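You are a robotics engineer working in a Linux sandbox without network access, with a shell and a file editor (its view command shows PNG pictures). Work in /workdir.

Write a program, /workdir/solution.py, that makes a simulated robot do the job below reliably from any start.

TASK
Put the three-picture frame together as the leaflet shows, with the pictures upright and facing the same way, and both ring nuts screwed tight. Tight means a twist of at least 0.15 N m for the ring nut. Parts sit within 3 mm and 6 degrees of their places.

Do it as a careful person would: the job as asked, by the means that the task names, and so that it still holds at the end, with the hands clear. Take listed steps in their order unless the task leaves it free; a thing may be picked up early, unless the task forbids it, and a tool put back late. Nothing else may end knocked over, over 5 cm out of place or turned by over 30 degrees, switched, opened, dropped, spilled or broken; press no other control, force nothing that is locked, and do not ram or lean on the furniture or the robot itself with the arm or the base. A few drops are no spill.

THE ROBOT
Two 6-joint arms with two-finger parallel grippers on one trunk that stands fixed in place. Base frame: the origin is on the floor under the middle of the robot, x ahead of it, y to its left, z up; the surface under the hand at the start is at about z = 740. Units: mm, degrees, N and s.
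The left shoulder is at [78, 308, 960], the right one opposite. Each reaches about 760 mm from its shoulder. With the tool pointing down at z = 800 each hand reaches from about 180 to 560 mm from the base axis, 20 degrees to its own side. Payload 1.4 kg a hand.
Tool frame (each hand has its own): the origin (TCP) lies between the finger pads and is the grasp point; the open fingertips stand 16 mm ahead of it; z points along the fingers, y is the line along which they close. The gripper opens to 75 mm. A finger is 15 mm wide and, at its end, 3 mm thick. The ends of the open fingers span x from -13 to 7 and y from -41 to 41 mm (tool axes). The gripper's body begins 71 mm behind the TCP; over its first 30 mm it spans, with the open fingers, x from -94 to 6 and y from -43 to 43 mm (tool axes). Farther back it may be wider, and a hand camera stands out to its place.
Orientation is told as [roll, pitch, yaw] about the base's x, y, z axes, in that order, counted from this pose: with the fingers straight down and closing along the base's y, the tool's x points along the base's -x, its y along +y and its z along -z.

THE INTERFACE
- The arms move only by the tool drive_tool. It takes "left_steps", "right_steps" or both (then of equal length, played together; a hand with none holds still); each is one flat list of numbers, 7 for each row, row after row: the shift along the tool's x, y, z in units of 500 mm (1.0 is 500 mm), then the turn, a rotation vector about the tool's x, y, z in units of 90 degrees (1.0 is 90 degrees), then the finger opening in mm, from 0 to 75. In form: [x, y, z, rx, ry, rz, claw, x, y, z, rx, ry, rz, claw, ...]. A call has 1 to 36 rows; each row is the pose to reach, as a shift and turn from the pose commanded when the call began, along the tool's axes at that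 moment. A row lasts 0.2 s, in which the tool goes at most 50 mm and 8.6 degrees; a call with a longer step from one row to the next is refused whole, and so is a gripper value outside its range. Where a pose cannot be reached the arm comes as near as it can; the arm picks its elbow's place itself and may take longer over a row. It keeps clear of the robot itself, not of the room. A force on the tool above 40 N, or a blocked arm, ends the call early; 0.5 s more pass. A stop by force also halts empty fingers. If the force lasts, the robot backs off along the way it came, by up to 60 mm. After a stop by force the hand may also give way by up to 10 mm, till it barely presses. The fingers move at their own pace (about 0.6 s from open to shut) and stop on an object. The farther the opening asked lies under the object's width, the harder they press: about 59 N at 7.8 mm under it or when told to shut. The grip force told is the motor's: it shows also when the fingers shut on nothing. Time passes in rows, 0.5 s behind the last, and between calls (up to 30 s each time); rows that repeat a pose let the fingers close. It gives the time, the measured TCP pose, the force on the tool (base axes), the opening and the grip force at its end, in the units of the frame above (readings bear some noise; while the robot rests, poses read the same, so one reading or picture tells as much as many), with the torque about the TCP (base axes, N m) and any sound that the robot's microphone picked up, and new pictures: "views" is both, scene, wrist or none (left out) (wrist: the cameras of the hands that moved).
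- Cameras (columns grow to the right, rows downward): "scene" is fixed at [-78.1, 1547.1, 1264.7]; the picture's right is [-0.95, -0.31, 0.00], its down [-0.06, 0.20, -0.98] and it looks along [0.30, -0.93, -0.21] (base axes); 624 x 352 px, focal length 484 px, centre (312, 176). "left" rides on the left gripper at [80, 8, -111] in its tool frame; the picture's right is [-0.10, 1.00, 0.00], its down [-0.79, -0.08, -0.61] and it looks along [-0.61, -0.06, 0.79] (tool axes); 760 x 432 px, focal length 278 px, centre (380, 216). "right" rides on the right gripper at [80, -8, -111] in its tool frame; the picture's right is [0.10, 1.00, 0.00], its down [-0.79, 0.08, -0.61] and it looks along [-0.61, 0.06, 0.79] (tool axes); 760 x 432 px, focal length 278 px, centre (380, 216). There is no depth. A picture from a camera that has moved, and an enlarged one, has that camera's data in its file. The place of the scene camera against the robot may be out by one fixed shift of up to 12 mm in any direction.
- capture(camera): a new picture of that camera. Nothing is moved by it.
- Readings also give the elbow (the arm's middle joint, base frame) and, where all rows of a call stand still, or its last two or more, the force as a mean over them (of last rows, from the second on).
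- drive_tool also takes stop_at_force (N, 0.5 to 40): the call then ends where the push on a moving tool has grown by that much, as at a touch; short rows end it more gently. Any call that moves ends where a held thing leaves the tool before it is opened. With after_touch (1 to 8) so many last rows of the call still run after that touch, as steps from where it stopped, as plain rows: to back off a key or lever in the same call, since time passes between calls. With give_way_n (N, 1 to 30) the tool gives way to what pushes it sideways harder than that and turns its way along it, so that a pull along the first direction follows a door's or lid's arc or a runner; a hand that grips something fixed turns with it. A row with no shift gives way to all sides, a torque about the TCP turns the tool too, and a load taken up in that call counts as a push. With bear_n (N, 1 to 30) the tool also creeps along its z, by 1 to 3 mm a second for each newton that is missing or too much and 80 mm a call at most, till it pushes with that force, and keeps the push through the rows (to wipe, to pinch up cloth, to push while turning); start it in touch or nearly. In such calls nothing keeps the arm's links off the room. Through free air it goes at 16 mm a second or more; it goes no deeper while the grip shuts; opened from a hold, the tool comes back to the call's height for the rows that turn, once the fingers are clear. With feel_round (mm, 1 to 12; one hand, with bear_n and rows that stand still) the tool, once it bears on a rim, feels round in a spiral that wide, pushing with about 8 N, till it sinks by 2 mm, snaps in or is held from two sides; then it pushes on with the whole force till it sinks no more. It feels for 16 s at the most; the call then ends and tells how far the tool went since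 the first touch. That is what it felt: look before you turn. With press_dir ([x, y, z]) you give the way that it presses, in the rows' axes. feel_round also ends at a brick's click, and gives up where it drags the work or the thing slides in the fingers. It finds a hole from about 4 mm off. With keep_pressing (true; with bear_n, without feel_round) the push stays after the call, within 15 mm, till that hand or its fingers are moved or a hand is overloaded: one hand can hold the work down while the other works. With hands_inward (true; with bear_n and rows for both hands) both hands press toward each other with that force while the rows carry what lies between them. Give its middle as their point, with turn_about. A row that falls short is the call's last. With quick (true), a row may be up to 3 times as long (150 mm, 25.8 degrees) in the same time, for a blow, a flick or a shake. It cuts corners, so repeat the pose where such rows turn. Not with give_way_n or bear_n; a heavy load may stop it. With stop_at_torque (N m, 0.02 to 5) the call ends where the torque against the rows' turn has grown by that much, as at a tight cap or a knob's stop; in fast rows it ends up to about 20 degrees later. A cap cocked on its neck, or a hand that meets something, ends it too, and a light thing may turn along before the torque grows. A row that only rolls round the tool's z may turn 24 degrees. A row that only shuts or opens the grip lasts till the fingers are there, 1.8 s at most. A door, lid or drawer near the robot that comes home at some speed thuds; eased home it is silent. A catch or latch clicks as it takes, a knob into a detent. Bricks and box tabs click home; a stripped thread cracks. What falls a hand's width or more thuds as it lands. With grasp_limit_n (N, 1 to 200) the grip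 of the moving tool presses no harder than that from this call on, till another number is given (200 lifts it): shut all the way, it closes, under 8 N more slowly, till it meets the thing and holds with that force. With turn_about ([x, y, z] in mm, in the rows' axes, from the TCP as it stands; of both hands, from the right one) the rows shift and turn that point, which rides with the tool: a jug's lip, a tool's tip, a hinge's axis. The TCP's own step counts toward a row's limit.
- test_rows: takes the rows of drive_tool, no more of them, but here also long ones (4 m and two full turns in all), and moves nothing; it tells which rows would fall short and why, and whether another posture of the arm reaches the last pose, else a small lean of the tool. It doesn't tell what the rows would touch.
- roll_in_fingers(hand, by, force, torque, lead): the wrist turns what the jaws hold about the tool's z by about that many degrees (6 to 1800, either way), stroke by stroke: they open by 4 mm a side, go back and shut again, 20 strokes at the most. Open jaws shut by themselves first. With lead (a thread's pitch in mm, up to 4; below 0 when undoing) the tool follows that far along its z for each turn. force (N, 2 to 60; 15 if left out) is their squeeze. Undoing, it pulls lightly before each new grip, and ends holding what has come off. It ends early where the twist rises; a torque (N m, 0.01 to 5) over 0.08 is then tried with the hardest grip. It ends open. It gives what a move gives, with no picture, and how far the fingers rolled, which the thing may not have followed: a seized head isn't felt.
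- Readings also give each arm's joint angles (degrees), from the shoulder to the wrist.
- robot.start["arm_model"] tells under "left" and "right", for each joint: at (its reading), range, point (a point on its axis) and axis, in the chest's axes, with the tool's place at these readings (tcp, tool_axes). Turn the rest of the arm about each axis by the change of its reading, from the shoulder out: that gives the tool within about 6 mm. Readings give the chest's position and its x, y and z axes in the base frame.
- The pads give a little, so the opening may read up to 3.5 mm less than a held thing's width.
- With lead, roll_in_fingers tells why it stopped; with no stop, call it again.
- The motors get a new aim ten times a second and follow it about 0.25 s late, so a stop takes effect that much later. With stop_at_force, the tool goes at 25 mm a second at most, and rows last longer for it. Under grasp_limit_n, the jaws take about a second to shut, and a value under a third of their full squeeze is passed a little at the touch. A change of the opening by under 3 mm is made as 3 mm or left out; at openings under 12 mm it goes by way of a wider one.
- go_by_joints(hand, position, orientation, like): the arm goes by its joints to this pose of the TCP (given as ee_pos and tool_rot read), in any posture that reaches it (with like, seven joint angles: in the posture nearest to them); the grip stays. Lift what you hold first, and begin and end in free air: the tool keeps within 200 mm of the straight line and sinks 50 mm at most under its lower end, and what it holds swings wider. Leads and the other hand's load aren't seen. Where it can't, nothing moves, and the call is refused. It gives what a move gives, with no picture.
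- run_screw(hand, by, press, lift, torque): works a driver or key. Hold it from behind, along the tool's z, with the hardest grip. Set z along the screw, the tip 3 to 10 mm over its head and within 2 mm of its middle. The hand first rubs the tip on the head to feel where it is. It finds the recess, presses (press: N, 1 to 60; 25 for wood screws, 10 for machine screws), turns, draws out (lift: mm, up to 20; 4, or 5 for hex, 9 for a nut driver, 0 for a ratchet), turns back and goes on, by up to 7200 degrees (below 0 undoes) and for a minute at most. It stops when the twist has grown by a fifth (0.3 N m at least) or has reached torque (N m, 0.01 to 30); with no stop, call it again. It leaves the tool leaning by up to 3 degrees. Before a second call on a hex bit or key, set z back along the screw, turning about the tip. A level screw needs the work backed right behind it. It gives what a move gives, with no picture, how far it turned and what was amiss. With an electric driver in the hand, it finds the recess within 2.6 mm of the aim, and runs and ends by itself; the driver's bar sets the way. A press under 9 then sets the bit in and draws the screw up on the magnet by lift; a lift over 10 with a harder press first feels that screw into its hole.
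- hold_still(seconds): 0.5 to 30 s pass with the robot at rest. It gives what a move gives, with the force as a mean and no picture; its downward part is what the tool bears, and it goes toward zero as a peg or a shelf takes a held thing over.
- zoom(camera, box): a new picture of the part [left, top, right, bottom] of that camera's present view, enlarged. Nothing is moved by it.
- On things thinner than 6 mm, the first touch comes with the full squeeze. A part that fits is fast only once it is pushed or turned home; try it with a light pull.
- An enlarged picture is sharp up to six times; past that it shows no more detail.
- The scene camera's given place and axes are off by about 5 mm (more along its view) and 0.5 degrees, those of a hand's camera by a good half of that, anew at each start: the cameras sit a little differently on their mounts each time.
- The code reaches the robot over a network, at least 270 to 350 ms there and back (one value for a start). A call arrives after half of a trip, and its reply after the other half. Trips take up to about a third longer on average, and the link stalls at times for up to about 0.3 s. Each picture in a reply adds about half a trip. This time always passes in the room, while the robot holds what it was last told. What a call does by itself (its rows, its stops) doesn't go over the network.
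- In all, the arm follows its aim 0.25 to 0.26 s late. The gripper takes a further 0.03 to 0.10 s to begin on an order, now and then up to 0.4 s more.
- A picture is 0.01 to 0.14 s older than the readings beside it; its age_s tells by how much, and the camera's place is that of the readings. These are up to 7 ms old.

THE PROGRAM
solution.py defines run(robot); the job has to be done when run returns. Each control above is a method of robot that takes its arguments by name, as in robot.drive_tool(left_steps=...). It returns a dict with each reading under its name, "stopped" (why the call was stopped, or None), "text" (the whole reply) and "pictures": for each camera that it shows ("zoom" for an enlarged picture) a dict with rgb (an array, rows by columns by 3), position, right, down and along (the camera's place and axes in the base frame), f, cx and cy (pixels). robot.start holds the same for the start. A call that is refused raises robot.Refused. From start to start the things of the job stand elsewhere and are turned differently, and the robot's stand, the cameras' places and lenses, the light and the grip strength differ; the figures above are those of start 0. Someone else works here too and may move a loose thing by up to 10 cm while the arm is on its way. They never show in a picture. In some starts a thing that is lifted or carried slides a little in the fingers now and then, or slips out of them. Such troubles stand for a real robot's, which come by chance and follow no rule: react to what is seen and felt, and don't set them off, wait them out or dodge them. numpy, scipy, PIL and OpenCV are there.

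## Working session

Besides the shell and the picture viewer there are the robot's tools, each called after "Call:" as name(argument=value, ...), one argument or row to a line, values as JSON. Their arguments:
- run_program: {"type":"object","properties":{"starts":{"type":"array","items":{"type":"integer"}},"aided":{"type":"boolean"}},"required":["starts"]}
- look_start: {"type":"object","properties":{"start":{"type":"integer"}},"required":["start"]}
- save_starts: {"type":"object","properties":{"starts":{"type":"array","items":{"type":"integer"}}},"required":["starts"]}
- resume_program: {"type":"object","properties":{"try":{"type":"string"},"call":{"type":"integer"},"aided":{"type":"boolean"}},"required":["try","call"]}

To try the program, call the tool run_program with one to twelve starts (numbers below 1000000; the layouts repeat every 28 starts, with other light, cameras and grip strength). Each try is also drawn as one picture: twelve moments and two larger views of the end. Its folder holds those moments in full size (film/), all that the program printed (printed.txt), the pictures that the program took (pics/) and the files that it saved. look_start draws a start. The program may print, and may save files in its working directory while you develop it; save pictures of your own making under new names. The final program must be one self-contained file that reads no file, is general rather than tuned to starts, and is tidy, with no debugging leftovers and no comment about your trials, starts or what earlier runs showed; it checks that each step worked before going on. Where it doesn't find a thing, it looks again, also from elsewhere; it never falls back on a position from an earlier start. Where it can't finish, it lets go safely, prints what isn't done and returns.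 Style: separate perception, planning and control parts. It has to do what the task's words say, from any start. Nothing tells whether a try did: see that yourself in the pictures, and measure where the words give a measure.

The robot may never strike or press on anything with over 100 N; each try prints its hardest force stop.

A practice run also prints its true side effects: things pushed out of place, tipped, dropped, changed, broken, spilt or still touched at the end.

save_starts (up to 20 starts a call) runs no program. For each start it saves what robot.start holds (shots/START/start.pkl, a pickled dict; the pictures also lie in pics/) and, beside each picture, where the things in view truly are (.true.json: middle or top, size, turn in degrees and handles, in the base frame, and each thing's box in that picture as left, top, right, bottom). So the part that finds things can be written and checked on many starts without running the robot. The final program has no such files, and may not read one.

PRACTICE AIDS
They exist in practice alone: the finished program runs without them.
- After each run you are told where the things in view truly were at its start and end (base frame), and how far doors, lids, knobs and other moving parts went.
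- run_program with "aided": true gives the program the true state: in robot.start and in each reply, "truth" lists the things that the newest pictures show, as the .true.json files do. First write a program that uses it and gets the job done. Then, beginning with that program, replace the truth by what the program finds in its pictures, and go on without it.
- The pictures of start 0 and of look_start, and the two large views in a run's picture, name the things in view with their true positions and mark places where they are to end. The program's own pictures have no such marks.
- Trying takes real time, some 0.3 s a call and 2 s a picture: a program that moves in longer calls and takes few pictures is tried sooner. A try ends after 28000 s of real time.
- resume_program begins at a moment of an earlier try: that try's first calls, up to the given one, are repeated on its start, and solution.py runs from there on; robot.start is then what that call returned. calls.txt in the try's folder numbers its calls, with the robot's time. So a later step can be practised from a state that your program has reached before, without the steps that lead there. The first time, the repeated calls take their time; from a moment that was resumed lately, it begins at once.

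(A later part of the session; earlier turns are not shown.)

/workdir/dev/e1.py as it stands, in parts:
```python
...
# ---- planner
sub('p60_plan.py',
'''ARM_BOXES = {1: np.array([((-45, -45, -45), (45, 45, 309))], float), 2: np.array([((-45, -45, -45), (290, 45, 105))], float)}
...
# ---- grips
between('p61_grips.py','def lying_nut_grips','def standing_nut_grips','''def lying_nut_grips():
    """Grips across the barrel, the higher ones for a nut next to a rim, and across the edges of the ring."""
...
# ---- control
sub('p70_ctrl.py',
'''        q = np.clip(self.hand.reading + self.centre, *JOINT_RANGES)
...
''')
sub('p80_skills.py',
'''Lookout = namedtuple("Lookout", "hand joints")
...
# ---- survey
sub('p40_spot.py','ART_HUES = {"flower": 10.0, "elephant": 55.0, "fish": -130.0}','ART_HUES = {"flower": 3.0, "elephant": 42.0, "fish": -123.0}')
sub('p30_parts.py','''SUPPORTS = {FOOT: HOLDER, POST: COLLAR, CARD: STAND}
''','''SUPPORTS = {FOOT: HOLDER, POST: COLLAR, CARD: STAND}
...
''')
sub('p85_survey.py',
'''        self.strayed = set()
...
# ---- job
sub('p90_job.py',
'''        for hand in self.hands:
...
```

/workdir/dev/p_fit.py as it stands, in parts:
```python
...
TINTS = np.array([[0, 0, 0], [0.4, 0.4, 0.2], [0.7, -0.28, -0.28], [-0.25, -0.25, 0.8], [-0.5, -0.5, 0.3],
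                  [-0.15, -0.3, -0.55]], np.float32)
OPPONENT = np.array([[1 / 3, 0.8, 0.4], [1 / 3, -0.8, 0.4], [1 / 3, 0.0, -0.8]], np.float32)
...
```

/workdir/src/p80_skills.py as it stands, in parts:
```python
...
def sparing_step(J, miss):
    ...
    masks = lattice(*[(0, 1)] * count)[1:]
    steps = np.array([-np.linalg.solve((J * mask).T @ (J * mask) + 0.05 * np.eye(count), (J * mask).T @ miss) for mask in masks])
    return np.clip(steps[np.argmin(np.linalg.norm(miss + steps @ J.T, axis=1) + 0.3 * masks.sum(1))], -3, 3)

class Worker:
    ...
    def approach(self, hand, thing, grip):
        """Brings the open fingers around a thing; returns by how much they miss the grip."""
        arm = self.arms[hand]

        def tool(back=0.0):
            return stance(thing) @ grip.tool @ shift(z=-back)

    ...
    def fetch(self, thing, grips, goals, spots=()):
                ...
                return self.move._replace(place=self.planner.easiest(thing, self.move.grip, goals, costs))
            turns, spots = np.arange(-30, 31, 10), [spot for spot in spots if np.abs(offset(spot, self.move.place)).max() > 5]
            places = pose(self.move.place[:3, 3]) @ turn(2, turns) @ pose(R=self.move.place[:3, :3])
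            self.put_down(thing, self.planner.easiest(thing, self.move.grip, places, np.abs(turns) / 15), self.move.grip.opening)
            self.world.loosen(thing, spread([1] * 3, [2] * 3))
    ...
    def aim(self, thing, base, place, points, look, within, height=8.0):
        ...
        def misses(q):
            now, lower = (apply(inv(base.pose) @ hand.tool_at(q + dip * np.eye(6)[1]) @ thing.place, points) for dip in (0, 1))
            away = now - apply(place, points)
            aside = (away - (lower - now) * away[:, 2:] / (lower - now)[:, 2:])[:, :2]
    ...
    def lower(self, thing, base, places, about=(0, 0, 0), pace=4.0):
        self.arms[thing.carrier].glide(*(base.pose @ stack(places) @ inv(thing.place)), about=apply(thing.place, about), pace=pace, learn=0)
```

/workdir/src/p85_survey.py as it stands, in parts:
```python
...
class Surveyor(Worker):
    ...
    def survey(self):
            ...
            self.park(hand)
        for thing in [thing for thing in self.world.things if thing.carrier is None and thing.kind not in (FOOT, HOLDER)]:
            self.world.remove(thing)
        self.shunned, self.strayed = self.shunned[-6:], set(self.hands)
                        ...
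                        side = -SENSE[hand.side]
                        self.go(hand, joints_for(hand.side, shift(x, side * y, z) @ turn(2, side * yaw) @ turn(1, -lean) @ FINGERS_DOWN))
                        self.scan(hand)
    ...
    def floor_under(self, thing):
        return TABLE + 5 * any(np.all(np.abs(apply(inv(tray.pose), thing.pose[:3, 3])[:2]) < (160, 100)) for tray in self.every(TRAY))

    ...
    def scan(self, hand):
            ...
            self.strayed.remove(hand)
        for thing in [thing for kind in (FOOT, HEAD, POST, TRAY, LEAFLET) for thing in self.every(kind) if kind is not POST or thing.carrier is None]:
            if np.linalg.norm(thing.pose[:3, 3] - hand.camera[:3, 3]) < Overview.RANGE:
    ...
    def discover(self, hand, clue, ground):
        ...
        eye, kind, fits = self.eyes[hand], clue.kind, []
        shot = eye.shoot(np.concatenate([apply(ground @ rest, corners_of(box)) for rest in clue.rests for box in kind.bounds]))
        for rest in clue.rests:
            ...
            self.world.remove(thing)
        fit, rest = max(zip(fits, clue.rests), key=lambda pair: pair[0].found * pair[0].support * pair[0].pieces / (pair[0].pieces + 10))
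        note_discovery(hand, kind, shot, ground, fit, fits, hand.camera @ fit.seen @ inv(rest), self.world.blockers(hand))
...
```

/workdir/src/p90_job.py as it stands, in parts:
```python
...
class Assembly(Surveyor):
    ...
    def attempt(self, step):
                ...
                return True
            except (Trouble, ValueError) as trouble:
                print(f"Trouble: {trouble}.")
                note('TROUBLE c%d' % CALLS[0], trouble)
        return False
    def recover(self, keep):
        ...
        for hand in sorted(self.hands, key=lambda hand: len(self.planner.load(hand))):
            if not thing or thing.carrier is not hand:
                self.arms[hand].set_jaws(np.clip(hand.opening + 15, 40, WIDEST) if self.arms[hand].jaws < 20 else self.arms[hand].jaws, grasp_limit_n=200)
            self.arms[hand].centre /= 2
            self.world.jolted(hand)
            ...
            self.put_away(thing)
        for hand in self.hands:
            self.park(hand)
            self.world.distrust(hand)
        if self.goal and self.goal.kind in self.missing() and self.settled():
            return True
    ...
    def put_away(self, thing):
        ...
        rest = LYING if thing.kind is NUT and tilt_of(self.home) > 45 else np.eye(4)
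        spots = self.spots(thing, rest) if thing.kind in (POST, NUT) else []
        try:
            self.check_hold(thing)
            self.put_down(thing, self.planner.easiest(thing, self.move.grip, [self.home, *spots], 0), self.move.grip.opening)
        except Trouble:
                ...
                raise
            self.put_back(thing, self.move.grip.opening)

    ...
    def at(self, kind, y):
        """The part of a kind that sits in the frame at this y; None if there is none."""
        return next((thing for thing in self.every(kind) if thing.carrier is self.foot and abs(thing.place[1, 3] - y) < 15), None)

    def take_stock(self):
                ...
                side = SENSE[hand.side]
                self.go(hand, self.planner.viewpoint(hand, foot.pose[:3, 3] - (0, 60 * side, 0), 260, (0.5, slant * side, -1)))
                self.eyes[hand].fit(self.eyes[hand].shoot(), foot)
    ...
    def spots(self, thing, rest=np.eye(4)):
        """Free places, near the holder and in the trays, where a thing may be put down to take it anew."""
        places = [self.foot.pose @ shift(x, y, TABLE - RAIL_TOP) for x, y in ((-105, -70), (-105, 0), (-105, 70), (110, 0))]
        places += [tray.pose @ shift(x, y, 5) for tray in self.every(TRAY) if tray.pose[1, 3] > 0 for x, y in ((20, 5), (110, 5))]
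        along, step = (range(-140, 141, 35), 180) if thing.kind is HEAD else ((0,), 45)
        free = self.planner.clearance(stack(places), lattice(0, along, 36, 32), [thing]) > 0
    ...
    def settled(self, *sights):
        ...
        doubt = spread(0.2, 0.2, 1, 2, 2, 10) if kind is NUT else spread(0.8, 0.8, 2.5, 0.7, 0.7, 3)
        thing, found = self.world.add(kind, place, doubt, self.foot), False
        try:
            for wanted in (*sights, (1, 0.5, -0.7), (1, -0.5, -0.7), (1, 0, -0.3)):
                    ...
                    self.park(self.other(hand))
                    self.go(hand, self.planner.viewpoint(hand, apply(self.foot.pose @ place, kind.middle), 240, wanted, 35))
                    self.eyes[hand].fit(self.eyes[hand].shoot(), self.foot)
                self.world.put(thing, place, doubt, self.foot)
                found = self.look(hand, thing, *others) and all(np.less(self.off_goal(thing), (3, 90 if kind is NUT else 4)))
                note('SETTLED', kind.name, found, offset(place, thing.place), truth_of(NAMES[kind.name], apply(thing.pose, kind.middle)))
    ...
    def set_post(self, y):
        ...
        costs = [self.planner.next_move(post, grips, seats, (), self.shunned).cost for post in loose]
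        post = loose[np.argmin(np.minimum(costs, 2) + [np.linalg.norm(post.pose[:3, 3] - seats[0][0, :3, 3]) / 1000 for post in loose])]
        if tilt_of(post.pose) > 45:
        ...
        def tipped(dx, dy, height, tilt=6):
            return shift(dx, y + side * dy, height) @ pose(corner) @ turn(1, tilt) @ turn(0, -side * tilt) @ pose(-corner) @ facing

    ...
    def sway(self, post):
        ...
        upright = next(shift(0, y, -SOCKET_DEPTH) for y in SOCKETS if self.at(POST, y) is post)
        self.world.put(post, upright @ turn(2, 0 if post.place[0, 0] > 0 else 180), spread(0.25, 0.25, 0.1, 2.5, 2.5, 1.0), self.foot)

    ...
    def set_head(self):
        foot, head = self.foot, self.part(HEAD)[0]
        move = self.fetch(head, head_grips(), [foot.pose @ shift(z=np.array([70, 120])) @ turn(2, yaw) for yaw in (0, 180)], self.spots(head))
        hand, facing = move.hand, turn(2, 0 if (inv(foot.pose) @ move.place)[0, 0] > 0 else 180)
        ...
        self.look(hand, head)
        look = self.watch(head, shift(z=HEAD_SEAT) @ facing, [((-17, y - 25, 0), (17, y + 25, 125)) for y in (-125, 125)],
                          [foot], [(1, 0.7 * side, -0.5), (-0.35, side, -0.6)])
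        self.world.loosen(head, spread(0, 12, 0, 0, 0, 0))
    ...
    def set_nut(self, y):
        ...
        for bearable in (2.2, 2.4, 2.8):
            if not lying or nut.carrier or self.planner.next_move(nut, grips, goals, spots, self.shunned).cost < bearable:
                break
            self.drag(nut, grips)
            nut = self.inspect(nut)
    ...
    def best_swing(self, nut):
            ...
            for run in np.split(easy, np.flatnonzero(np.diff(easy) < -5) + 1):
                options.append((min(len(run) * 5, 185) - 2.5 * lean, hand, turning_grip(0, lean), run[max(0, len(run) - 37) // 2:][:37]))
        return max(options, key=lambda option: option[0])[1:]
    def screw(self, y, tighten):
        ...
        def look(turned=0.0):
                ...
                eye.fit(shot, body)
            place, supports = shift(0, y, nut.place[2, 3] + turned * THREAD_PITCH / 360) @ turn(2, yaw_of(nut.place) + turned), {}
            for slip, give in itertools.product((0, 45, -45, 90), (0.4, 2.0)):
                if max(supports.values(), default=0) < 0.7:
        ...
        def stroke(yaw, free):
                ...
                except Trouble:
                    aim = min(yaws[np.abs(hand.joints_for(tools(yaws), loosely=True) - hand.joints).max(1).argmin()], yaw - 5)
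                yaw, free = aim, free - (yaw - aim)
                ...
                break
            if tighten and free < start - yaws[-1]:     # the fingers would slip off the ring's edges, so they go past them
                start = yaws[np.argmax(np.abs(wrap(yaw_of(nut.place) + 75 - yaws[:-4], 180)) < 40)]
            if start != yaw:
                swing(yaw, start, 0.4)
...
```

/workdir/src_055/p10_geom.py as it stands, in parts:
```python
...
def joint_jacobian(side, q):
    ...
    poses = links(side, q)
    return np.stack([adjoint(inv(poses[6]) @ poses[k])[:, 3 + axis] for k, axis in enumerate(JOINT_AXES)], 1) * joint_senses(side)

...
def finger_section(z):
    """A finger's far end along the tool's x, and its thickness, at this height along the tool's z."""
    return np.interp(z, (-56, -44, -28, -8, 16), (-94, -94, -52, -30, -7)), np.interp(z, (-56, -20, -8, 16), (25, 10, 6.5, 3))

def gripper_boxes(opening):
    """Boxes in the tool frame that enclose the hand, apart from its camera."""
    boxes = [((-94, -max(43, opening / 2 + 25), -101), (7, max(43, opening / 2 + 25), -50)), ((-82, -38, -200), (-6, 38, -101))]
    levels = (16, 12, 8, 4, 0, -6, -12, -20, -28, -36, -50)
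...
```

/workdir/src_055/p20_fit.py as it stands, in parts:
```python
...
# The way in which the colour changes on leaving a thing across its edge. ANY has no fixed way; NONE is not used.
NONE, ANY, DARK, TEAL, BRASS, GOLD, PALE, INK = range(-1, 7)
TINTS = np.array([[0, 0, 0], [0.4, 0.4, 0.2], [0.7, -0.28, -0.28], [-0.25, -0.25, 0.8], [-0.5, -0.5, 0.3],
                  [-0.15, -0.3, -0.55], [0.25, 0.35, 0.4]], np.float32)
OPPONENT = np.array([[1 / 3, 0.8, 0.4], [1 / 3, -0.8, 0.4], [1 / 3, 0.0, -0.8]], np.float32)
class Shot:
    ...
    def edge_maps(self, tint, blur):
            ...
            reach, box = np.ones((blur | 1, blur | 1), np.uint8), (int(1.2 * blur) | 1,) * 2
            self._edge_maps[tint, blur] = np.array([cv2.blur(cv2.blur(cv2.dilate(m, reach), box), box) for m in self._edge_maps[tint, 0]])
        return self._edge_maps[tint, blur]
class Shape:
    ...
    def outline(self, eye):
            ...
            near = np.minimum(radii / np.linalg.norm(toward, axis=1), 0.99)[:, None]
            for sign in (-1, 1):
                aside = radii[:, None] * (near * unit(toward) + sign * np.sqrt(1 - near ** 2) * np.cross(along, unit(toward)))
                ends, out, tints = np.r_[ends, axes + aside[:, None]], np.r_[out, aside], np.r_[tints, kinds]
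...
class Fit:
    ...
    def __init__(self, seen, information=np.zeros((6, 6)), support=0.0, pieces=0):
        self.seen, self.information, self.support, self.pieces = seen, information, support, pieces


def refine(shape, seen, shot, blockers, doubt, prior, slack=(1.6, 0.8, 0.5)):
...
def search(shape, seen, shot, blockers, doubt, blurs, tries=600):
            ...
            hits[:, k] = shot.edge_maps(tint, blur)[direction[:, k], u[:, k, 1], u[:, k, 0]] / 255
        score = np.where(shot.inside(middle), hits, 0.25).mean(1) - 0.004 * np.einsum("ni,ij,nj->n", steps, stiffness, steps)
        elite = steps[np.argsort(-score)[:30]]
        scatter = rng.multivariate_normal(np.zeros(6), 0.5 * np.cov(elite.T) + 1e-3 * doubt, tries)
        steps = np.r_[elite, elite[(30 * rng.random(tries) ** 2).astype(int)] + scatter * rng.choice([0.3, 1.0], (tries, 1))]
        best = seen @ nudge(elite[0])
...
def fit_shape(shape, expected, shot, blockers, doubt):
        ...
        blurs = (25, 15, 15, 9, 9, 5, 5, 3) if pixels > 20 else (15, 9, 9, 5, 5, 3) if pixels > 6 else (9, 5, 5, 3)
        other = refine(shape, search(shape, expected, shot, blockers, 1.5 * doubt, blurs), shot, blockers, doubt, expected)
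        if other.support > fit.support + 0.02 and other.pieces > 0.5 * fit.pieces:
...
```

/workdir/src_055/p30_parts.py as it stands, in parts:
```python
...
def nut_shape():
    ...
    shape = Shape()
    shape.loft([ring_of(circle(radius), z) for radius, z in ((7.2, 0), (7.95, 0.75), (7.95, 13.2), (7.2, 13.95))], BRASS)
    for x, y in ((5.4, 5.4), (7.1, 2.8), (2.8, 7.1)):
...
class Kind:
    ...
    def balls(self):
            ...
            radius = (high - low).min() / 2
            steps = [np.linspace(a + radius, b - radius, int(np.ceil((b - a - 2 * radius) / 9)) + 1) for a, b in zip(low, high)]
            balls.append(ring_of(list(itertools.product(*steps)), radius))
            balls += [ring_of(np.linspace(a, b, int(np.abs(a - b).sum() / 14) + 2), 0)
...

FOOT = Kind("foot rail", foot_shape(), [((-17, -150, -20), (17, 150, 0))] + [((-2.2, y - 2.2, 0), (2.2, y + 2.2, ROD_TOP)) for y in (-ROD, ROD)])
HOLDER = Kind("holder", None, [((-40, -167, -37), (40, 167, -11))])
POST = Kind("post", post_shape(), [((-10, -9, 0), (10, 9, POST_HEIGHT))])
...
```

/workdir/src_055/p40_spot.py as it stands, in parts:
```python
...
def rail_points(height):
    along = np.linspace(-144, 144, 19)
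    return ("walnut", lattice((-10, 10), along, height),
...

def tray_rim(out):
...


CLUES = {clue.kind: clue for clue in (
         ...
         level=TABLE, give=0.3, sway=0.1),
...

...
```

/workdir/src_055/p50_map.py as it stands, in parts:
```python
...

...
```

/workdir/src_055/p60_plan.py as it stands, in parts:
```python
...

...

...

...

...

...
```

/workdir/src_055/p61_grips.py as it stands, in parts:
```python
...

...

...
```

```bash
cd /workdir && cp -r src src_056 && ./mk.sh && cp solution.py /tmp/before.py && cat > /tmp/tidy.py <<'E'
import sys
sys.path.insert(0,'dev'); from sub import *
sub('p10_geom.py',
'''    return np.stack([adjoint(inv(poses[6]) @ poses[k])[:, 3 + axis] for k, axis in enumerate(JOINT_AXES)], 1) * joint_senses(side)''',
'''    columns = [adjoint(inv(poses[6]) @ poses[k])[:, 3 + axis] for k, axis in enumerate(JOINT_AXES)]
    return np.stack(columns, 1) * joint_senses(side)''',
'''    return np.interp(z, (-56, -44, -28, -8, 16), (-94, -94, -52, -30, -7)), np.interp(z, (-56, -20, -8, 16), (25, 10, 6.5, 3))''',
'''    return (np.interp(z, (-56, -44, -28, -8, 16), (-94, -94, -52, -30, -7)),
            np.interp(z, (-56, -20, -8, 16), (25, 10, 6.5, 3)))''',
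'''    boxes = [((-94, -max(43, opening / 2 + 25), -101), (7, max(43, opening / 2 + 25), -50)), ((-82, -38, -200), (-6, 38, -101))]''',
'''    half = max(43, opening / 2 + 25)
    boxes = [((-94, -half, -101), (7, half, -50)), ((-82, -38, -200), (-6, 38, -101))]''')
sub('p20_fit.py',
'''            self._edge_maps[tint, blur] = np.array([cv2.blur(cv2.blur(cv2.dilate(m, reach), box), box) for m in self._edge_maps[tint, 0]])''',
'''            widened = [cv2.dilate(sharp, reach) for sharp in self._edge_maps[tint, 0]]
            self._edge_maps[tint, blur] = np.array([cv2.blur(cv2.blur(wide, box), box) for wide in widened])''',
'''            for sign in (-1, 1):
                aside = radii[:, None] * (near * unit(toward) + sign * np.sqrt(1 - near ** 2) * np.cross(along, unit(toward)))''',
'''            across = np.sqrt(1 - near ** 2) * np.cross(along, unit(toward))
            for sign in (-1, 1):
                aside = radii[:, None] * (near * unit(toward) + sign * across)''',
'''        score = np.where(shot.inside(middle), hits, 0.25).mean(1) - 0.004 * np.einsum("ni,ij,nj->n", steps, stiffness, steps)''',
'''        unlikely = np.einsum("ni,ij,nj->n", steps, stiffness, steps)
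        score = np.where(shot.inside(middle), hits, 0.25).mean(1) - 0.004 * unlikely''',
'''        steps = np.r_[elite, elite[(30 * rng.random(tries) ** 2).astype(int)] + scatter * rng.choice([0.3, 1.0], (tries, 1))]''',
'''        parents = elite[(30 * rng.random(tries) ** 2).astype(int)]
        steps = np.r_[elite, parents + scatter * rng.choice([0.3, 1.0], (tries, 1))]''',
'''        other = refine(shape, search(shape, expected, shot, blockers, 1.5 * doubt, blurs), shot, blockers, doubt, expected)''',
'''        rough = search(shape, expected, shot, blockers, 1.5 * doubt, blurs)
        other = refine(shape, rough, shot, blockers, doubt, expected)''')
sub('p30_parts.py',
'''    shape.loft([ring_of(circle(radius), z) for radius, z in ((7.2, 0), (7.95, 0.75), (7.95, 13.2), (7.2, 13.95))], BRASS)''',
'''    barrel = ((7.2, 0), (7.95, 0.75), (7.95, 13.2), (7.2, 13.95))
    shape.loft([ring_of(circle(radius), z) for radius, z in barrel], BRASS)''',
'''            steps = [np.linspace(a + radius, b - radius, int(np.ceil((b - a - 2 * radius) / 9)) + 1) for a, b in zip(low, high)]''',
'''            steps = [np.linspace(a + radius, b - radius, int(np.ceil((b - a - 2 * radius) / 9)) + 1)
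                     for a, b in zip(low, high)]''',
'''FOOT = Kind("foot rail", foot_shape(), [((-17, -150, -20), (17, 150, 0))] + [((-2.2, y - 2.2, 0), (2.2, y + 2.2, ROD_TOP)) for y in (-ROD, ROD)])''',
'''FOOT = Kind("foot rail", foot_shape(), [((-17, -150, -20), (17, 150, 0))]
            + [((-2.2, y - 2.2, 0), (2.2, y + 2.2, ROD_TOP)) for y in (-ROD, ROD)])''')
sub('p40_spot.py',
'''    return ("walnut", lattice((-10, 10), along, height),
            "walnut", np.r_[lattice((-34, 34), along[::3], height), lattice((-8, 0, 8), (-170, -160, 160, 170), height)])''',
'''    around = np.r_[lattice((-34, 34), along[::3], height), lattice((-8, 0, 8), (-170, -160, 160, 170), height)]
    return "walnut", lattice((-10, 10), along, height), "walnut", around''',
'''    return np.r_[lattice((-165 - out, 165 + out), np.linspace(-90, 90, 6), 8), lattice(np.linspace(-140, 140, 8), (-105 - out, 105 + out), 8)]''',
'''    return np.r_[lattice((-165 - out, 165 + out), np.linspace(-90, 90, 6), 8),
                 lattice(np.linspace(-140, 140, 8), (-105 - out, 105 + out), 8)]''',
'''[shift(z=RAIL_TOP - TABLE)], 0.7, view=0.7, step=7, yaws=range(-24, 25, 3),
         level=TABLE, give=0.3, sway=0.1),''',
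'''[shift(z=RAIL_TOP - TABLE)], 0.7,
         view=0.7, step=7, yaws=range(-24, 25, 3), level=TABLE, give=0.3, sway=0.1),''',
'''    Clue(LEAFLET, "pale", np.r_[lattice(-90, np.linspace(-195, 195, 9), 10), lattice(-71, np.linspace(-195, 195, 9), 50)],''',
'''    Clue(LEAFLET,
         "pale", np.r_[lattice(-90, np.linspace(-195, 195, 9), 10), lattice(-71, np.linspace(-195, 195, 9), 50)],''',
'''         [np.eye(4)], 0.6, pieces=13, view=0.6, step=10, yaws=range(-24, 25, 4), nearest=600, level=TABLE, give=1.0, sway=1.0),''',
'''         [np.eye(4)], 0.6,
         pieces=13, view=0.6, step=10, yaws=range(-24, 25, 4), nearest=600, level=TABLE, give=1.0, sway=1.0),''',
'''for y in range(-60, 61, 20)], 0.7, support=0.8, step=7, yaws=range(0, 180, 4)),''',
'''for y in range(-60, 61, 20)], 0.7,
         support=0.8, step=7, yaws=range(0, 180, 4)),''',
'''[np.eye(4)], 0.65, view=0.7, step=10, yaws=range(-90, 90, 5),
         level=TABLE, give=0.5, sway=0.2),''',
'''[np.eye(4)], 0.65,
         view=0.7, step=10, yaws=range(-90, 90, 5), level=TABLE, give=0.5, sway=0.2),''',
'''         [turn(2, yaw) @ shift(x=-14) @ LYING for yaw in range(0, 360, 40)] + [turn(2, yaw) for yaw in range(0, 180, 45)],
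         0.25, pieces=32, view=0.75, sway=7, spin=15))}''',
'''         [turn(2, yaw) @ shift(x=-14) @ LYING for yaw in range(0, 360, 40)]
         + [turn(2, yaw) for yaw in range(0, 180, 45)], 0.25, pieces=32, view=0.75, sway=7, spin=15))}''',
'''        wood = np.median(samples[np.argsort(samples[:, :2].sum(1))][int(0.6 * len(samples)):int(0.85 * len(samples))], 0)''',
'''        by_warmth = samples[np.argsort(samples[:, :2].sum(1))]
        wood = np.median(by_warmth[int(0.6 * len(samples)):int(0.85 * len(samples))], 0)''',
'''        self.colours = {"walnut": np.maximum((red - 0.04) / 0.1, np.minimum((-light - 0.12) / 0.15, (red + 0.14) / 0.06)),
                        "pale": (-red - 0.04) / 0.06, "teal": (-red - 0.3) / 0.15,
                        "art": np.maximum(red - 0.12, -yellow - 0.42) / 0.15, "tinged": np.minimum((red + 0.08) / 0.15, 0.6),
                        "brass": (yellow - around - 0.04) / 0.35}''',
'''        self.colours = {
            "walnut": np.maximum((red - 0.04) / 0.1, np.minimum((-light - 0.12) / 0.15, (red + 0.14) / 0.06)),
            "pale": (-red - 0.04) / 0.06,
            "teal": (-red - 0.3) / 0.15,
            "art": np.maximum(red - 0.12, -yellow - 0.42) / 0.15,
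            "tinged": np.minimum((red + 0.08) / 0.15, 0.6),
            "brass": (yellow - around - 0.04) / 0.35}''',
'''        """The likeliest place for a thing, on the table or on a rail, away from the places `taken`; None if there is none."""
        shot, spots = self.shot, lattice(np.arange(clue.nearest, 900, clue.step), np.arange(-650, 650, clue.step), clue.level)''',
'''        """The likeliest place for a thing, on the table or on a rail, away from the places `taken`; or None."""
        shot = self.shot
        spots = lattice(np.arange(clue.nearest, 900, clue.step), np.arange(-650, 650, clue.step), clue.level)''',
'''        for place in taken:
            spots = spots[np.linalg.norm((spots - place[:3, 3])[:, :2], axis=1) > 12 + 0.5 * np.ptp(clue.inner[:, :2], axis=0).max()]''',
'''        apart = 12 + 0.5 * np.ptp(clue.inner[:, :2], axis=0).max()
        for place in taken:
            spots = spots[np.linalg.norm((spots - place[:3, 3])[:, :2], axis=1) > apart]''',
'''            scores = (inner / np.maximum(seen, 0.1) - outer / np.maximum(seen_around, 0.3)) * np.sqrt(seen) * (seen + seen_around > 2 * clue.view)''',
'''            contrast = inner / np.maximum(seen, 0.1) - outer / np.maximum(seen_around, 0.3)
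            scores = contrast * np.sqrt(seen) * (seen + seen_around > 2 * clue.view)''',
'''    tones = chroma(shot.lookup(shot.smooth, shot.project(apply(seen, lattice(-2.5, np.arange(-31, 32), np.arange(20, 67))))))''',
'''    face = lattice(-2.5, np.arange(-31, 32), np.arange(20, 67))
    tones = chroma(shot.lookup(shot.smooth, shot.project(apply(seen, face))))''')
sub('p50_map.py',
'''spread(0.5, 0.4, 0.5, 0.3, 1.0, 0.2), spread(0.5, 0.4, 1.0, 0.2, 0.8, 0.25),
                       spread(0.5, 0.4, 2.4, 0.1, 2.0, 0.1), spread(1.3''',
'''spread(0.5, 0.4, 0.5, 0.3, 1.0, 0.2),
                       spread(0.5, 0.4, 1.0, 0.2, 0.8, 0.25), spread(0.5, 0.4, 2.4, 0.1, 2.0, 0.1),
                       spread(1.3''',
'''        seats = [adjoint(inv(poses[6]) @ joint @ inv(rotation)) for joint, rotation in zip(poses, joint_turns(self.side, self.joints))]''',
'''        seats = [adjoint(inv(poses[6]) @ joint @ inv(rotation))
                 for joint, rotation in zip(poses, joint_turns(self.side, self.joints))]''',
'''            error = error + np.pad(np.outer(unit(ray), unit(ray)), (0, 3)) * (2.5 * (np.linalg.norm(ray) - 280) / body.kind.size) ** 2''',
'''            depth_error = 2.5 * (np.linalg.norm(ray) - 280) / body.kind.size
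            error = error + np.pad(np.outer(unit(ray), unit(ray)), (0, 3)) * depth_error ** 2''',
'''        gain, pull = temper @ fit.information, temper @ (fit.information + np.linalg.inv(doubt)) @ offset(seen, fit.seen)''',
'''        gain = temper @ fit.information
        pull = temper @ (fit.information + np.linalg.inv(doubt)) @ offset(seen, fit.seen)''',
'''        return self.P.copy(), [hand.errors.copy() for hand in self.hands.values()], [thing.place for thing in self.things]''',
'''        errors = [hand.errors.copy() for hand in self.hands.values()]
        return self.P.copy(), errors, [thing.place for thing in self.things]''')
sub('p60_plan.py',
'''# The tool's pose on a thing, the thing's width there, the opening to come with, and how awkward the grip is. Only a
# `final` grip can bring the thing to its goal. The fingers go `sink` mm lower than told, and may touch the kinds `brush`.''',
'''# The tool's pose on a thing, the thing's width there, the opening to come with, and how awkward the grip is.
# Only a `final` grip can bring the thing to its goal. The fingers go `sink` mm lower than told, and may touch the
# kinds `brush`.''',
'''ARM_BOXES = {1: np.array([((-45, -45, -45), (45, 45, 309))], float), 2: np.array''',
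'''ARM_BOXES = {1: np.array([((-45, -45, -45), (45, 45, 309))], float),
             2: np.array''',
'''    return (np.linalg.norm(np.maximum(beyond, 0), axis=0) + np.minimum(beyond.max(0), 0)).min(0).reshape(points.shape[:-1])''',
'''    distances = np.linalg.norm(np.maximum(beyond, 0), axis=0) + np.minimum(beyond.max(0), 0)
    return distances.min(0).reshape(points.shape[:-1])''',
'''    rows = np.r_[0, np.cumsum(np.maximum(np.linalg.norm(steps[:, :3], axis=1) / length, np.linalg.norm(steps[:, 3:], axis=1) / degrees))]''',
'''    rows = np.r_[0, np.cumsum((np.linalg.norm(steps.reshape(-1, 2, 3), axis=2) / (length, degrees)).max(1))]''',
'''                    gap[near] = np.minimum(gap[near], box_distance(local[:, near].T, kind.bounds) - 25 * isinstance(thing.carrier, Hand))''',
'''                    growth = 25 * isinstance(thing.carrier, Hand)
                    gap[near] = np.minimum(gap[near], box_distance(local[:, near].T, kind.bounds) - growth)''',
'''        loads = [np.c_[apply(thing.place, thing.kind.balls[:, :3]), thing.kind.balls[:, 3]] for thing in self.load(hand)]''',
'''        loads = [np.c_[apply(thing.place, thing.kind.balls[:, :3]), thing.kind.balls[:, 3]]
                 for thing in self.load(hand)]''',
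'''        return np.minimum(self.clearance(hand.tool_at(q), self.bulk(hand), self.load(hand)), self.arm_clearance(hand, q, self.load(hand)))''',
'''        load = self.load(hand)
        return np.minimum(self.clearance(hand.tool_at(q), self.bulk(hand), load), self.arm_clearance(hand, q, load))''',
'''for k, boxes in ARM_BOXES.items()] + [box_distance(points, TRUNK)]''',
'''for k, boxes in ARM_BOXES.items()]
        gaps.append(box_distance(points, TRUNK))''',
'''            way = joints_for(hand.side, pose(np.outer(np.linspace(0, height, 1 + height // 25), drawn * inward + EZ)) @ T)''',
'''            rises = np.outer(np.linspace(0, height, 1 + height // 25), drawn * inward + EZ)
            way = joints_for(hand.side, pose(rises) @ T)''',
'''            aside = [np.linalg.norm(poses[:, :2, 3] - poses[k, :2, 3], axis=1) + np.abs(probe - probe[k])[:, 4:].max(1) for k in (0, -1)]
            wanted = np.minimum(np.minimum(ends[0] + 0.3 * aside[0], ends[1] + 0.3 * aside[1]) - 2, 20) - 20 * (aside[0] < 5)''',
'''            aside = [np.linalg.norm(poses[:, :2, 3] - poses[k, :2, 3], axis=1) + np.abs(probe - probe[k])[:, 4:].max(1)
                     for k in (0, -1)]
            wanted = np.minimum(np.minimum(ends[0] + 0.3 * aside[0], ends[1] + 0.3 * aside[1]) - 2, 20)
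            wanted -= 20 * (aside[0] < 5)''',
'''        lost = hidden(seen.reshape(-1, 3), [(inv(hand.mount), gripper_boxes(hand.opening), 2.0)]).reshape(len(poses), -1)''',
'''        fingers = (inv(hand.mount), gripper_boxes(hand.opening), 2.0)
        lost = hidden(seen.reshape(-1, 3), [fingers]).reshape(len(poses), -1)''',
'''            return np.array([grip.cost for grip in grips]) + sum(0.5 * np.exp(-np.square(offset(tool, tools) / 20).sum(1)) for tool in shunned)''',
'''            wariness = sum(0.5 * np.exp(-np.square(offset(tool, tools) / 20).sum(1)) for tool in shunned)
            return np.array([grip.cost for grip in grips]) + wariness''',
'''            after = min((self.effort(hand, trailing, grips, [nut]) + [grip.cost for grip in grips]).min() for hand in hands)''',
'''            after = min((self.effort(hand, trailing, grips, [nut]) + [grip.cost for grip in grips]).min()
                        for hand in hands)''')
sub('p61_grips.py',
'''17.9, 42, (lean - 15) ** 2 / 4000 + 0.4 * (lean < 0), final=not beside_rod)''',
'''17.9, 42,
                       (lean - 15) ** 2 / 4000 + 0.4 * (lean < 0), final=not beside_rod)''',
'''20.0, 42, 0.1 + (lean - 5) ** 2 / 2500''',
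'''20.0, 42,
                     0.1 + (lean - 5) ** 2 / 2500''',
'''17.9, 42, 0.1 + (lean - 30) ** 2 / 4000, brush''',
'''17.9, 42,
                      0.1 + (lean - 30) ** 2 / 4000, brush''',
'''    return [Grip(grip_at((0, 0, z), turn(2, yaw), lean, 11) @ turn(2, spin), 20.0 if yaw % 180 else 17.9, 30, 0.0, 1.0, lean < 70)
            for yaw in range(0, 360, 90) for z, lean, spin in ((66, 50, 0), (66, 65, 0), (55, 80, 0), (43, 90, 0), (30, 115, 0),
                                                                 (55, 65, 180), (43, 90, 180), (30, 105, 180))]''',
'''    ways = ((66, 50, 0), (66, 65, 0), (55, 80, 0), (43, 90, 0), (30, 115, 0),
            (55, 65, 180), (43, 90, 180), (30, 105, 180))
    return [Grip(grip_at((0, 0, z), turn(2, yaw), lean, 11) @ turn(2, spin), 20.0 if yaw % 180 else 17.9, 30, 0.0,
                 sink=1.0, final=lean < 70)
            for yaw in range(0, 360, 90) for z, lean, spin in ways]''',
'''    return ([Grip(grip_at((0, 0, 60), np.eye(4), lean, 8), 70.0, WIDEST, (lean - 25) ** 2 / 5000) for lean in range(10, 61, 5)]
            + [Grip(grip_at((0, 0, 60), turn(2, yaw) @ shift(x=along), lean, 8), 5.0, 30, 1.2 + (lean - 20) ** 2 / 5000 + (along / 60) ** 2)
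               for yaw in (90, 270) for along in (0, -12, -22) for lean in range(10, 56, 5)])''',
'''    by_edges = [Grip(grip_at((0, 0, 60), np.eye(4), lean, 8), 70.0, WIDEST, (lean - 25) ** 2 / 5000)
                for lean in range(10, 61, 5)]
    by_faces = [Grip(grip_at((0, 0, 60), turn(2, yaw) @ shift(x=along), lean, 8), 5.0, 30,
                     1.2 + (lean - 20) ** 2 / 5000 + (along / 60) ** 2)
                for yaw in (90, 270) for along in (0, -12, -22) for lean in range(10, 56, 5)]
    return by_edges + by_faces''',
'''    aside = (apply(LYING, point) - lowest) @ frame[:3, 0] * frame[:3, 0] * (1, 1, 0) * min(abs(lean) / 30, 1) * (0.6 if lean > 0 else 0.3)''',
'''    share = min(abs(lean) / 30, 1) * (0.6 if lean > 0 else 0.3)
    aside = (apply(LYING, point) - lowest) @ frame[:3, 0] * frame[:3, 0] * (1, 1, 0) * share''',
'''        grips.append(Grip(lying_tool((0, 0, 6), frame, lean, BARREL_WIDTH, 1.5 - abs(roll) // 30 / 2), width, width + 10, cost, 0.0, skew == 0 and abs(roll) < 20))''',
'''        low = lying_tool((0, 0, 6), frame, lean, BARREL_WIDTH, 1.5 - abs(roll) // 30 / 2)
        grips.append(Grip(low, width, width + 10, cost, 0.0, skew == 0 and abs(roll) < 20))''',
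'''            grips.append(Grip(lying_tool((0, 0, 6), frame, lean, BARREL_WIDTH, 6.5 - 0.1 * abs(roll)), width, width + 10, cost + 0.7, 1.5, False))''',
'''            high = lying_tool((0, 0, 6), frame, lean, BARREL_WIDTH, 6.5 - 0.1 * abs(roll))
            grips.append(Grip(high, width, width + 10, cost + 0.7, 1.5, False))''',
'''RING_WIDTH, 44, lean ** 2 / 8000''',
'''RING_WIDTH, 44,
                lean ** 2 / 8000''')
sub('p70_ctrl.py',
'''            tool = pose(reply[side + "_ee_pos"], Rotation.from_euler("xyz", reply[side + "_tool_rot"], degrees=True).as_matrix())''',
'''            axes = Rotation.from_euler("xyz", reply[side + "_tool_rot"], degrees=True).as_matrix()
            tool = pose(reply[side + "_ee_pos"], axes)''',
'''orientation=angles.tolist(), like=''',
'''orientation=angles.tolist(),
                           like=''',
'''            rows = np.c_[offset(self.commanded, poses) / (500, 500, 500, 90, 90, 90), np.full(len(poses), self.jaws)][:36]''',
'''            steps = offset(self.commanded, poses[:36]) / (500, 500, 500, 90, 90, 90)
            rows = np.c_[steps, np.full(len(steps), self.jaws)]''',
'''        self.centre = np.clip(self.centre + 0.8 * short - self.CREEP_GAIN * (crept + 0.3 * self.band * np.clip(crept / 0.2, -1, 1) ** 3), -1.8, 1.8)''',
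'''        crept += 0.3 * self.band * np.clip(crept / 0.2, -1, 1) ** 3
        self.centre = np.clip(self.centre + 0.8 * short - self.CREEP_GAIN * crept, -1.8, 1.8)''',
'''        fit.agrees = fit.support > max(0.55, 0.95 - 0.05 * fit.pieces) and step @ np.linalg.solve(doubt + shape.error, step) < 60''',
'''        surprise = step @ np.linalg.solve(doubt + shape.error, step)
        fit.agrees = fit.support > max(0.55, 0.95 - 0.05 * fit.pieces) and surprise < 60''')
sub('p20_fit.py',
'''        self.seen, self.information, self.support, self.pieces = seen, information, support, pieces
''','''        self.seen, self.information, self.support, self.pieces = seen, information, support, pieces
        self.agrees = self.found = False
''')
sub('p80_skills.py',
'''    steps = np.array([-np.linalg.solve((J * mask).T @ (J * mask) + 0.05 * np.eye(count), (J * mask).T @ miss) for mask in masks])''',
'''    steps = np.array([-np.linalg.solve((J * mask).T @ (J * mask) + 0.05 * np.eye(count), (J * mask).T @ miss)
                      for mask in masks])''',
'''            turns, spots = np.arange(-30, 31, 10), [spot for spot in spots if np.abs(offset(spot, self.move.place)).max() > 5]
''','''            spots = [spot for spot in spots if np.abs(offset(spot, self.move.place)).max() > 5]
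            turns, grip = np.arange(-30, 31, 10), self.move.grip
''',
'''self.planner.easiest(thing, self.move.grip, places, np.abs(turns) / 15), self.move.grip.opening)''',
'''self.planner.easiest(thing, grip, places, np.abs(turns) / 15), grip.opening)''',
'''            now, lower = (apply(inv(base.pose) @ hand.tool_at(q + dip * np.eye(6)[1]) @ thing.place, points) for dip in (0, 1))''',
'''            now, lower = (apply(inv(base.pose) @ hand.tool_at(q + dip * np.eye(6)[1]) @ thing.place, points)
                          for dip in (0, 1))''',
'''        self.arms[thing.carrier].glide(*(base.pose @ stack(places) @ inv(thing.place)), about=apply(thing.place, about), pace=pace, learn=0)''',
'''        """Leads a held thing through poses on `base`, with its point `about` on straight lines."""
        tools = base.pose @ stack(places) @ inv(thing.place)
        self.arms[thing.carrier].glide(*tools, about=apply(thing.place, about), pace=pace, learn=0)''')
sub('p85_survey.py',
'''        for thing in [thing for thing in self.world.things if thing.carrier is None and thing.kind not in (FOOT, HOLDER)]:
            self.world.remove(thing)''',
'''        for thing in list(self.world.things):
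            if thing.carrier is None and thing.kind not in (FOOT, HOLDER):
                self.world.remove(thing)''',
'''                        self.go(hand, joints_for(hand.side, shift(x, side * y, z) @ turn(2, side * yaw) @ turn(1, -lean) @ FINGERS_DOWN))''',
'''                        tool = shift(x, side * y, z) @ turn(2, side * yaw) @ turn(1, -lean) @ FINGERS_DOWN
                        self.go(hand, joints_for(hand.side, tool))''',
'''        return TABLE + 5 * any(np.all(np.abs(apply(inv(tray.pose), thing.pose[:3, 3])[:2]) < (160, 100)) for tray in self.every(TRAY))''',
'''        on_trays = [apply(inv(tray.pose), thing.pose[:3, 3]) for tray in self.every(TRAY)]
        return TABLE + 5 * any(np.all(np.abs(point[:2]) < (160, 100)) for point in on_trays)''',
'''        for thing in [thing for kind in (FOOT, HEAD, POST, TRAY, LEAFLET) for thing in self.every(kind) if kind is not POST or thing.carrier is None]:''',
'''        for thing in self.every(FOOT) + self.every(HEAD) + self.loose(POST) + self.every(TRAY) + self.every(LEAFLET):''',
'''        shot = eye.shoot(np.concatenate([apply(ground @ rest, corners_of(box)) for rest in clue.rests for box in kind.bounds]))''',
'''        shot = eye.shoot([apply(ground @ rest, corners_of(box)) for rest in clue.rests for box in kind.bounds])''',
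'''        fit, rest = max(zip(fits, clue.rests), key=lambda pair: pair[0].found * pair[0].support * pair[0].pieces / (pair[0].pieces + 10))''',
'''        best = np.argmax([fit.found * fit.support * fit.pieces / (fit.pieces + 10) for fit in fits])
        fit, rest = fits[best], clue.rests[best]''')
sub('p90_job.py',
'''            if not thing or thing.carrier is not hand:
                self.arms[hand].set_jaws(np.clip(hand.opening + 15, 40, WIDEST) if self.arms[hand].jaws < 20 else self.arms[hand].jaws, grasp_limit_n=200)
            self.arms[hand].centre /= 2''',
'''            arm = self.arms[hand]
            if not thing or thing.carrier is not hand:
                arm.set_jaws(np.clip(hand.opening + 15, 40, WIDEST) if arm.jaws < 20 else arm.jaws, grasp_limit_n=200)
            arm.centre /= 2''',
'''        spots = self.spots(thing, rest) if thing.kind in (POST, NUT) else []
''','''        spots, grip = self.spots(thing, rest) if thing.kind in (POST, NUT) else [], self.move.grip
''',
'''self.planner.easiest(thing, self.move.grip, [self.home, *spots], 0), self.move.grip.opening)''',
'''self.planner.easiest(thing, grip, [self.home, *spots], 0), grip.opening)''',
'''            self.put_back(thing, self.move.grip.opening)''','''            self.put_back(thing, grip.opening)''',
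'''        return next((thing for thing in self.every(kind) if thing.carrier is self.foot and abs(thing.place[1, 3] - y) < 15), None)''',
'''        built_in = [thing for thing in self.every(kind) if thing.carrier is self.foot]
        return next((thing for thing in built_in if abs(thing.place[1, 3] - y) < 15), None)''',
'''                self.go(hand, self.planner.viewpoint(hand, foot.pose[:3, 3] - (0, 60 * side, 0), 260, (0.5, slant * side, -1)))''',
'''                near_half = foot.pose[:3, 3] - (0, 60 * side, 0)
                self.go(hand, self.planner.viewpoint(hand, near_half, 260, (0.5, slant * side, -1)))''',
'''        places = [self.foot.pose @ shift(x, y, TABLE - RAIL_TOP) for x, y in ((-105, -70), (-105, 0), (-105, 70), (110, 0))]
        places += [tray.pose @ shift(x, y, 5) for tray in self.every(TRAY) if tray.pose[1, 3] > 0 for x, y in ((20, 5), (110, 5))]''',
'''        places = [self.foot.pose @ shift(x, y, TABLE - RAIL_TOP)
                  for x, y in ((-105, -70), (-105, 0), (-105, 70), (110, 0))]
        places += [tray.pose @ shift(x, 5, 5) for tray in self.every(TRAY) if tray.pose[1, 3] > 0 for x in (20, 110)]''',
'''                    self.go(hand, self.planner.viewpoint(hand, apply(self.foot.pose @ place, kind.middle), 240, wanted, 35))''',
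'''                    middle = apply(self.foot.pose @ place, kind.middle)
                    self.go(hand, self.planner.viewpoint(hand, middle, 240, wanted, 35))''',
'''        thing, found = self.world.add(kind, place, doubt, self.foot), False
''','''        tolerance = (3, 90 if kind is NUT else 4)
        thing, found = self.world.add(kind, place, doubt, self.foot), False
''',
'''all(np.less(self.off_goal(thing), (3, 90 if kind is NUT else 4)))''','''all(np.less(self.off_goal(thing), tolerance))''',
'''        post = loose[np.argmin(np.minimum(costs, 2) + [np.linalg.norm(post.pose[:3, 3] - seats[0][0, :3, 3]) / 1000 for post in loose])]''',
'''        distances = np.linalg.norm([post.pose[:3, 3] - seats[0][0, :3, 3] for post in loose], axis=1)
        post = loose[np.argmin(np.minimum(costs, 2) + distances / 1000)]''',
'''            return shift(dx, y + side * dy, height) @ pose(corner) @ turn(1, tilt) @ turn(0, -side * tilt) @ pose(-corner) @ facing''',
'''            about_corner = pose(corner) @ turn(1, tilt) @ turn(0, -side * tilt) @ pose(-corner)
            return shift(dx, y + side * dy, height) @ about_corner @ facing''',
'''        self.world.put(post, upright @ turn(2, 0 if post.place[0, 0] > 0 else 180), spread(0.25, 0.25, 0.1, 2.5, 2.5, 1.0), self.foot)''',
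'''        facing = turn(2, 0 if post.place[0, 0] > 0 else 180)
        self.world.put(post, upright @ facing, spread(0.25, 0.25, 0.1, 2.5, 2.5, 1.0), self.foot)''',
'''        move = self.fetch(head, head_grips(), [foot.pose @ shift(z=np.array([70, 120])) @ turn(2, yaw) for yaw in (0, 180)], self.spots(head))''',
'''        goals = [foot.pose @ shift(z=np.array([70, 120])) @ turn(2, yaw) for yaw in (0, 180)]
        move = self.fetch(head, head_grips(), goals, self.spots(head))''',
'''        look = self.watch(head, shift(z=HEAD_SEAT) @ facing, [((-17, y - 25, 0), (17, y + 25, 125)) for y in (-125, 125)],
                          [foot], [(1, 0.7 * side, -0.5), (-0.35, side, -0.6)])''',
'''        ends = [((-17, y - 25, 0), (17, y + 25, 125)) for y in (-125, 125)]
        sights = [(1, 0.7 * side, -0.5), (-0.35, side, -0.6)]
        look = self.watch(head, shift(z=HEAD_SEAT) @ facing, ends, [foot], sights)''',
'''            if not lying or nut.carrier or self.planner.next_move(nut, grips, goals, spots, self.shunned).cost < bearable:
                break
''','''            if not lying or nut.carrier:
                break
            if self.planner.next_move(nut, grips, goals, spots, self.shunned).cost < bearable:
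                break
''',
'''                options.append((min(len(run) * 5, 185) - 2.5 * lean, hand, turning_grip(0, lean), run[max(0, len(run) - 37) // 2:][:37]))''',
'''                stroke = run[max(0, len(run) - 37) // 2:][:37]
                options.append((5 * len(stroke) - 2.5 * lean, hand, turning_grip(0, lean), stroke))''',
'''            place, supports = shift(0, y, nut.place[2, 3] + turned * THREAD_PITCH / 360) @ turn(2, yaw_of(nut.place) + turned), {}
''','''            place = shift(0, y, nut.place[2, 3] + turned * THREAD_PITCH / 360) @ turn(2, yaw_of(nut.place) + turned)
            supports = {}
''',
'''                    aim = min(yaws[np.abs(hand.joints_for(tools(yaws), loosely=True) - hand.joints).max(1).argmin()], yaw - 5)''',
'''                    reached = np.abs(hand.joints_for(tools(yaws), loosely=True) - hand.joints).max(1).argmin()
                    aim = min(yaws[reached], yaw - 5)''',
'''            if tighten and free < start - yaws[-1]:     # the fingers would slip off the ring's edges, so they go past them
''','''            if tighten and free < start - yaws[-1]:
                # The fingers would slip off the ring's edges, so they go past them to the barrel.
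''')
E
python3 /tmp/tidy.py && ./mk.sh && python3 - <<'E'
L=open('/workdir/solution.py').read().split('\n')
print(len(L), [(i,len(l)) for i,l in enumerate(L) if len(l)>120])
E
cat > dev/unused.py <<'E'
import ast,sys,collections
src=open('/workdir/solution.py').read(); T=ast.parse(src)
loads=collections.Counter(n.id for n in ast.walk(T) if isinstance(n,ast.Name) and isinstance(n.ctx,ast.Load))
attrs=collections.Counter(n.attr for n in ast.walk(T) if isinstance(n,ast.Attribute) and isinstance(n.ctx,ast.Load))
for n in T.body:
    names=[]
    if isinstance(n,(ast.FunctionDef,ast.ClassDef)): names=[n.name]
    elif isinstance(n,ast.Assign): names=[x.id for t in n.targets for x in ast.walk(t) if isinstance(x,ast.Name)]
    elif isinstance(n,(ast.Import,ast.ImportFrom)): names=[(a.asname or a.name) for a in n.names]
    for x in names:
        if not loads[x]: print('unused global',x)
for c in ast.walk(T):
    if isinstance(c,ast.ClassDef):
        for n in c.body:
            if isinstance(n,ast.FunctionDef) and not attrs[n.name] and not n.name.startswith('__'): print('unused method',c.name,n.name)
    if isinstance(c,ast.Attribute) and isinstance(c.ctx,ast.Store) and not attrs[c.attr]: print('unused attr',c.attr)
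    if isinstance(c,ast.FunctionDef):
        st={n.id for n in ast.walk(c) if isinstance(n,ast.Name) and isinstance(n.ctx,ast.Store)}|{a.arg for a in c.args.args}
        ld={n.id for n in ast.walk(c) if isinstance(n,ast.Name) and isinstance(n.ctx,ast.Load)}
        for x in st-ld-{'_','self'}: print('unused local',c.name,x)
import builtins
defined={n.id for n in ast.walk(T) if isinstance(n,ast.Name) and isinstance(n.ctx,ast.Store)}|{n.name for n in ast.walk(T) if isinstance(n,(ast.FunctionDef,ast.ClassDef))}|{n.arg for n in ast.walk(T) if isinstance(n,ast.arg)}|{a.asname or a.name for n in ast.walk(T) if isinstance(n,(ast.Import,ast.ImportFrom)) for a in n.names}|set(dir(builtins))|{n.name for n in ast.walk(T) if isinstance(n,ast.ExceptHandler)}
print('undefined',[x for x in loads if x not in defined])
E
python3 dev/unused.py
```

```text
2489 []
unused global INK
undefined []
```

```bash
cd /workdir && python3 - <<'E'
import sys
sys.path.insert(0,'dev'); from sub import *
sub('p20_fit.py','NONE, ANY, DARK, TEAL, BRASS, GOLD, PALE, INK = range(-1, 7)','NONE, ANY, DARK, TEAL, BRASS, GOLD, PALE = range(-1, 6)',
'''[-0.15, -0.3, -0.55], [0.25, 0.35, 0.4]], np.float32)''','''[-0.15, -0.3, -0.55]], np.float32)''')
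sub('p90_job.py','''            except (Trouble, ValueError) as trouble:
                print(f"Trouble: {trouble}.")
                note('TROUBLE c%d' % CALLS[0], trouble)''','''            except Exception as trouble:    # whatever went wrong, the hands must not be left in the work
                print(f"Trouble: {trouble}.")
                note('TROUBLE c%d' % CALLS[0], trouble, '' if isinstance(trouble, Trouble) else 'CRASH ' + traceback.format_exc()[-500:])''',
'''                for hand in self.hands:
                    self.park(hand)
                return
            except Trouble as trouble:''','''                for hand in self.hands:
                    self.park(hand)
                return
            except Exception as trouble:''')
E
./mk.sh && python3 dev/unused.py; ./mk.sh src/dev_truth.py src/dev_full.py; head -12 src/dev_base.py
```

```text
undefined []
import pickle, traceback, time
np.set_printoptions(precision=2, suppress=True, linewidth=200)
VIEWS = []; NOTES = []
def note(*a):
    NOTES.append(' '.join(str(x) for x in a))
_fit = Eye.fit
def fit_logged(self, shot, body, shape=None, *a, **k):
    seen, _, doubt = self.world.expect(body, self.hand); bl = self.world.blockers(self.hand, body); t0 = time.process_time()
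    f = _fit(self, shot, body, shape, *a, **k)
    name = 'fingers' if isinstance(body, Hand) else body.kind.name
    if not hasattr(shot, 'jpg'): shot.jpg = cv2.imencode('.jpg', shot.rgb[..., ::-1], [1, 97, cv2.IMWRITE_JPEG_SAMPLING_FACTOR, cv2.IMWRITE_JPEG_SAMPLING_FACTOR_444])[1]
    VIEWS.append(dict(jpg=shot.jpg, f=shot.f, cx=shot.centre[0] + .5, cy=shot.centre[1] + .5, name=name, side=self.hand.side, expected=seen, doubt=doubt, blockers=bl,
```

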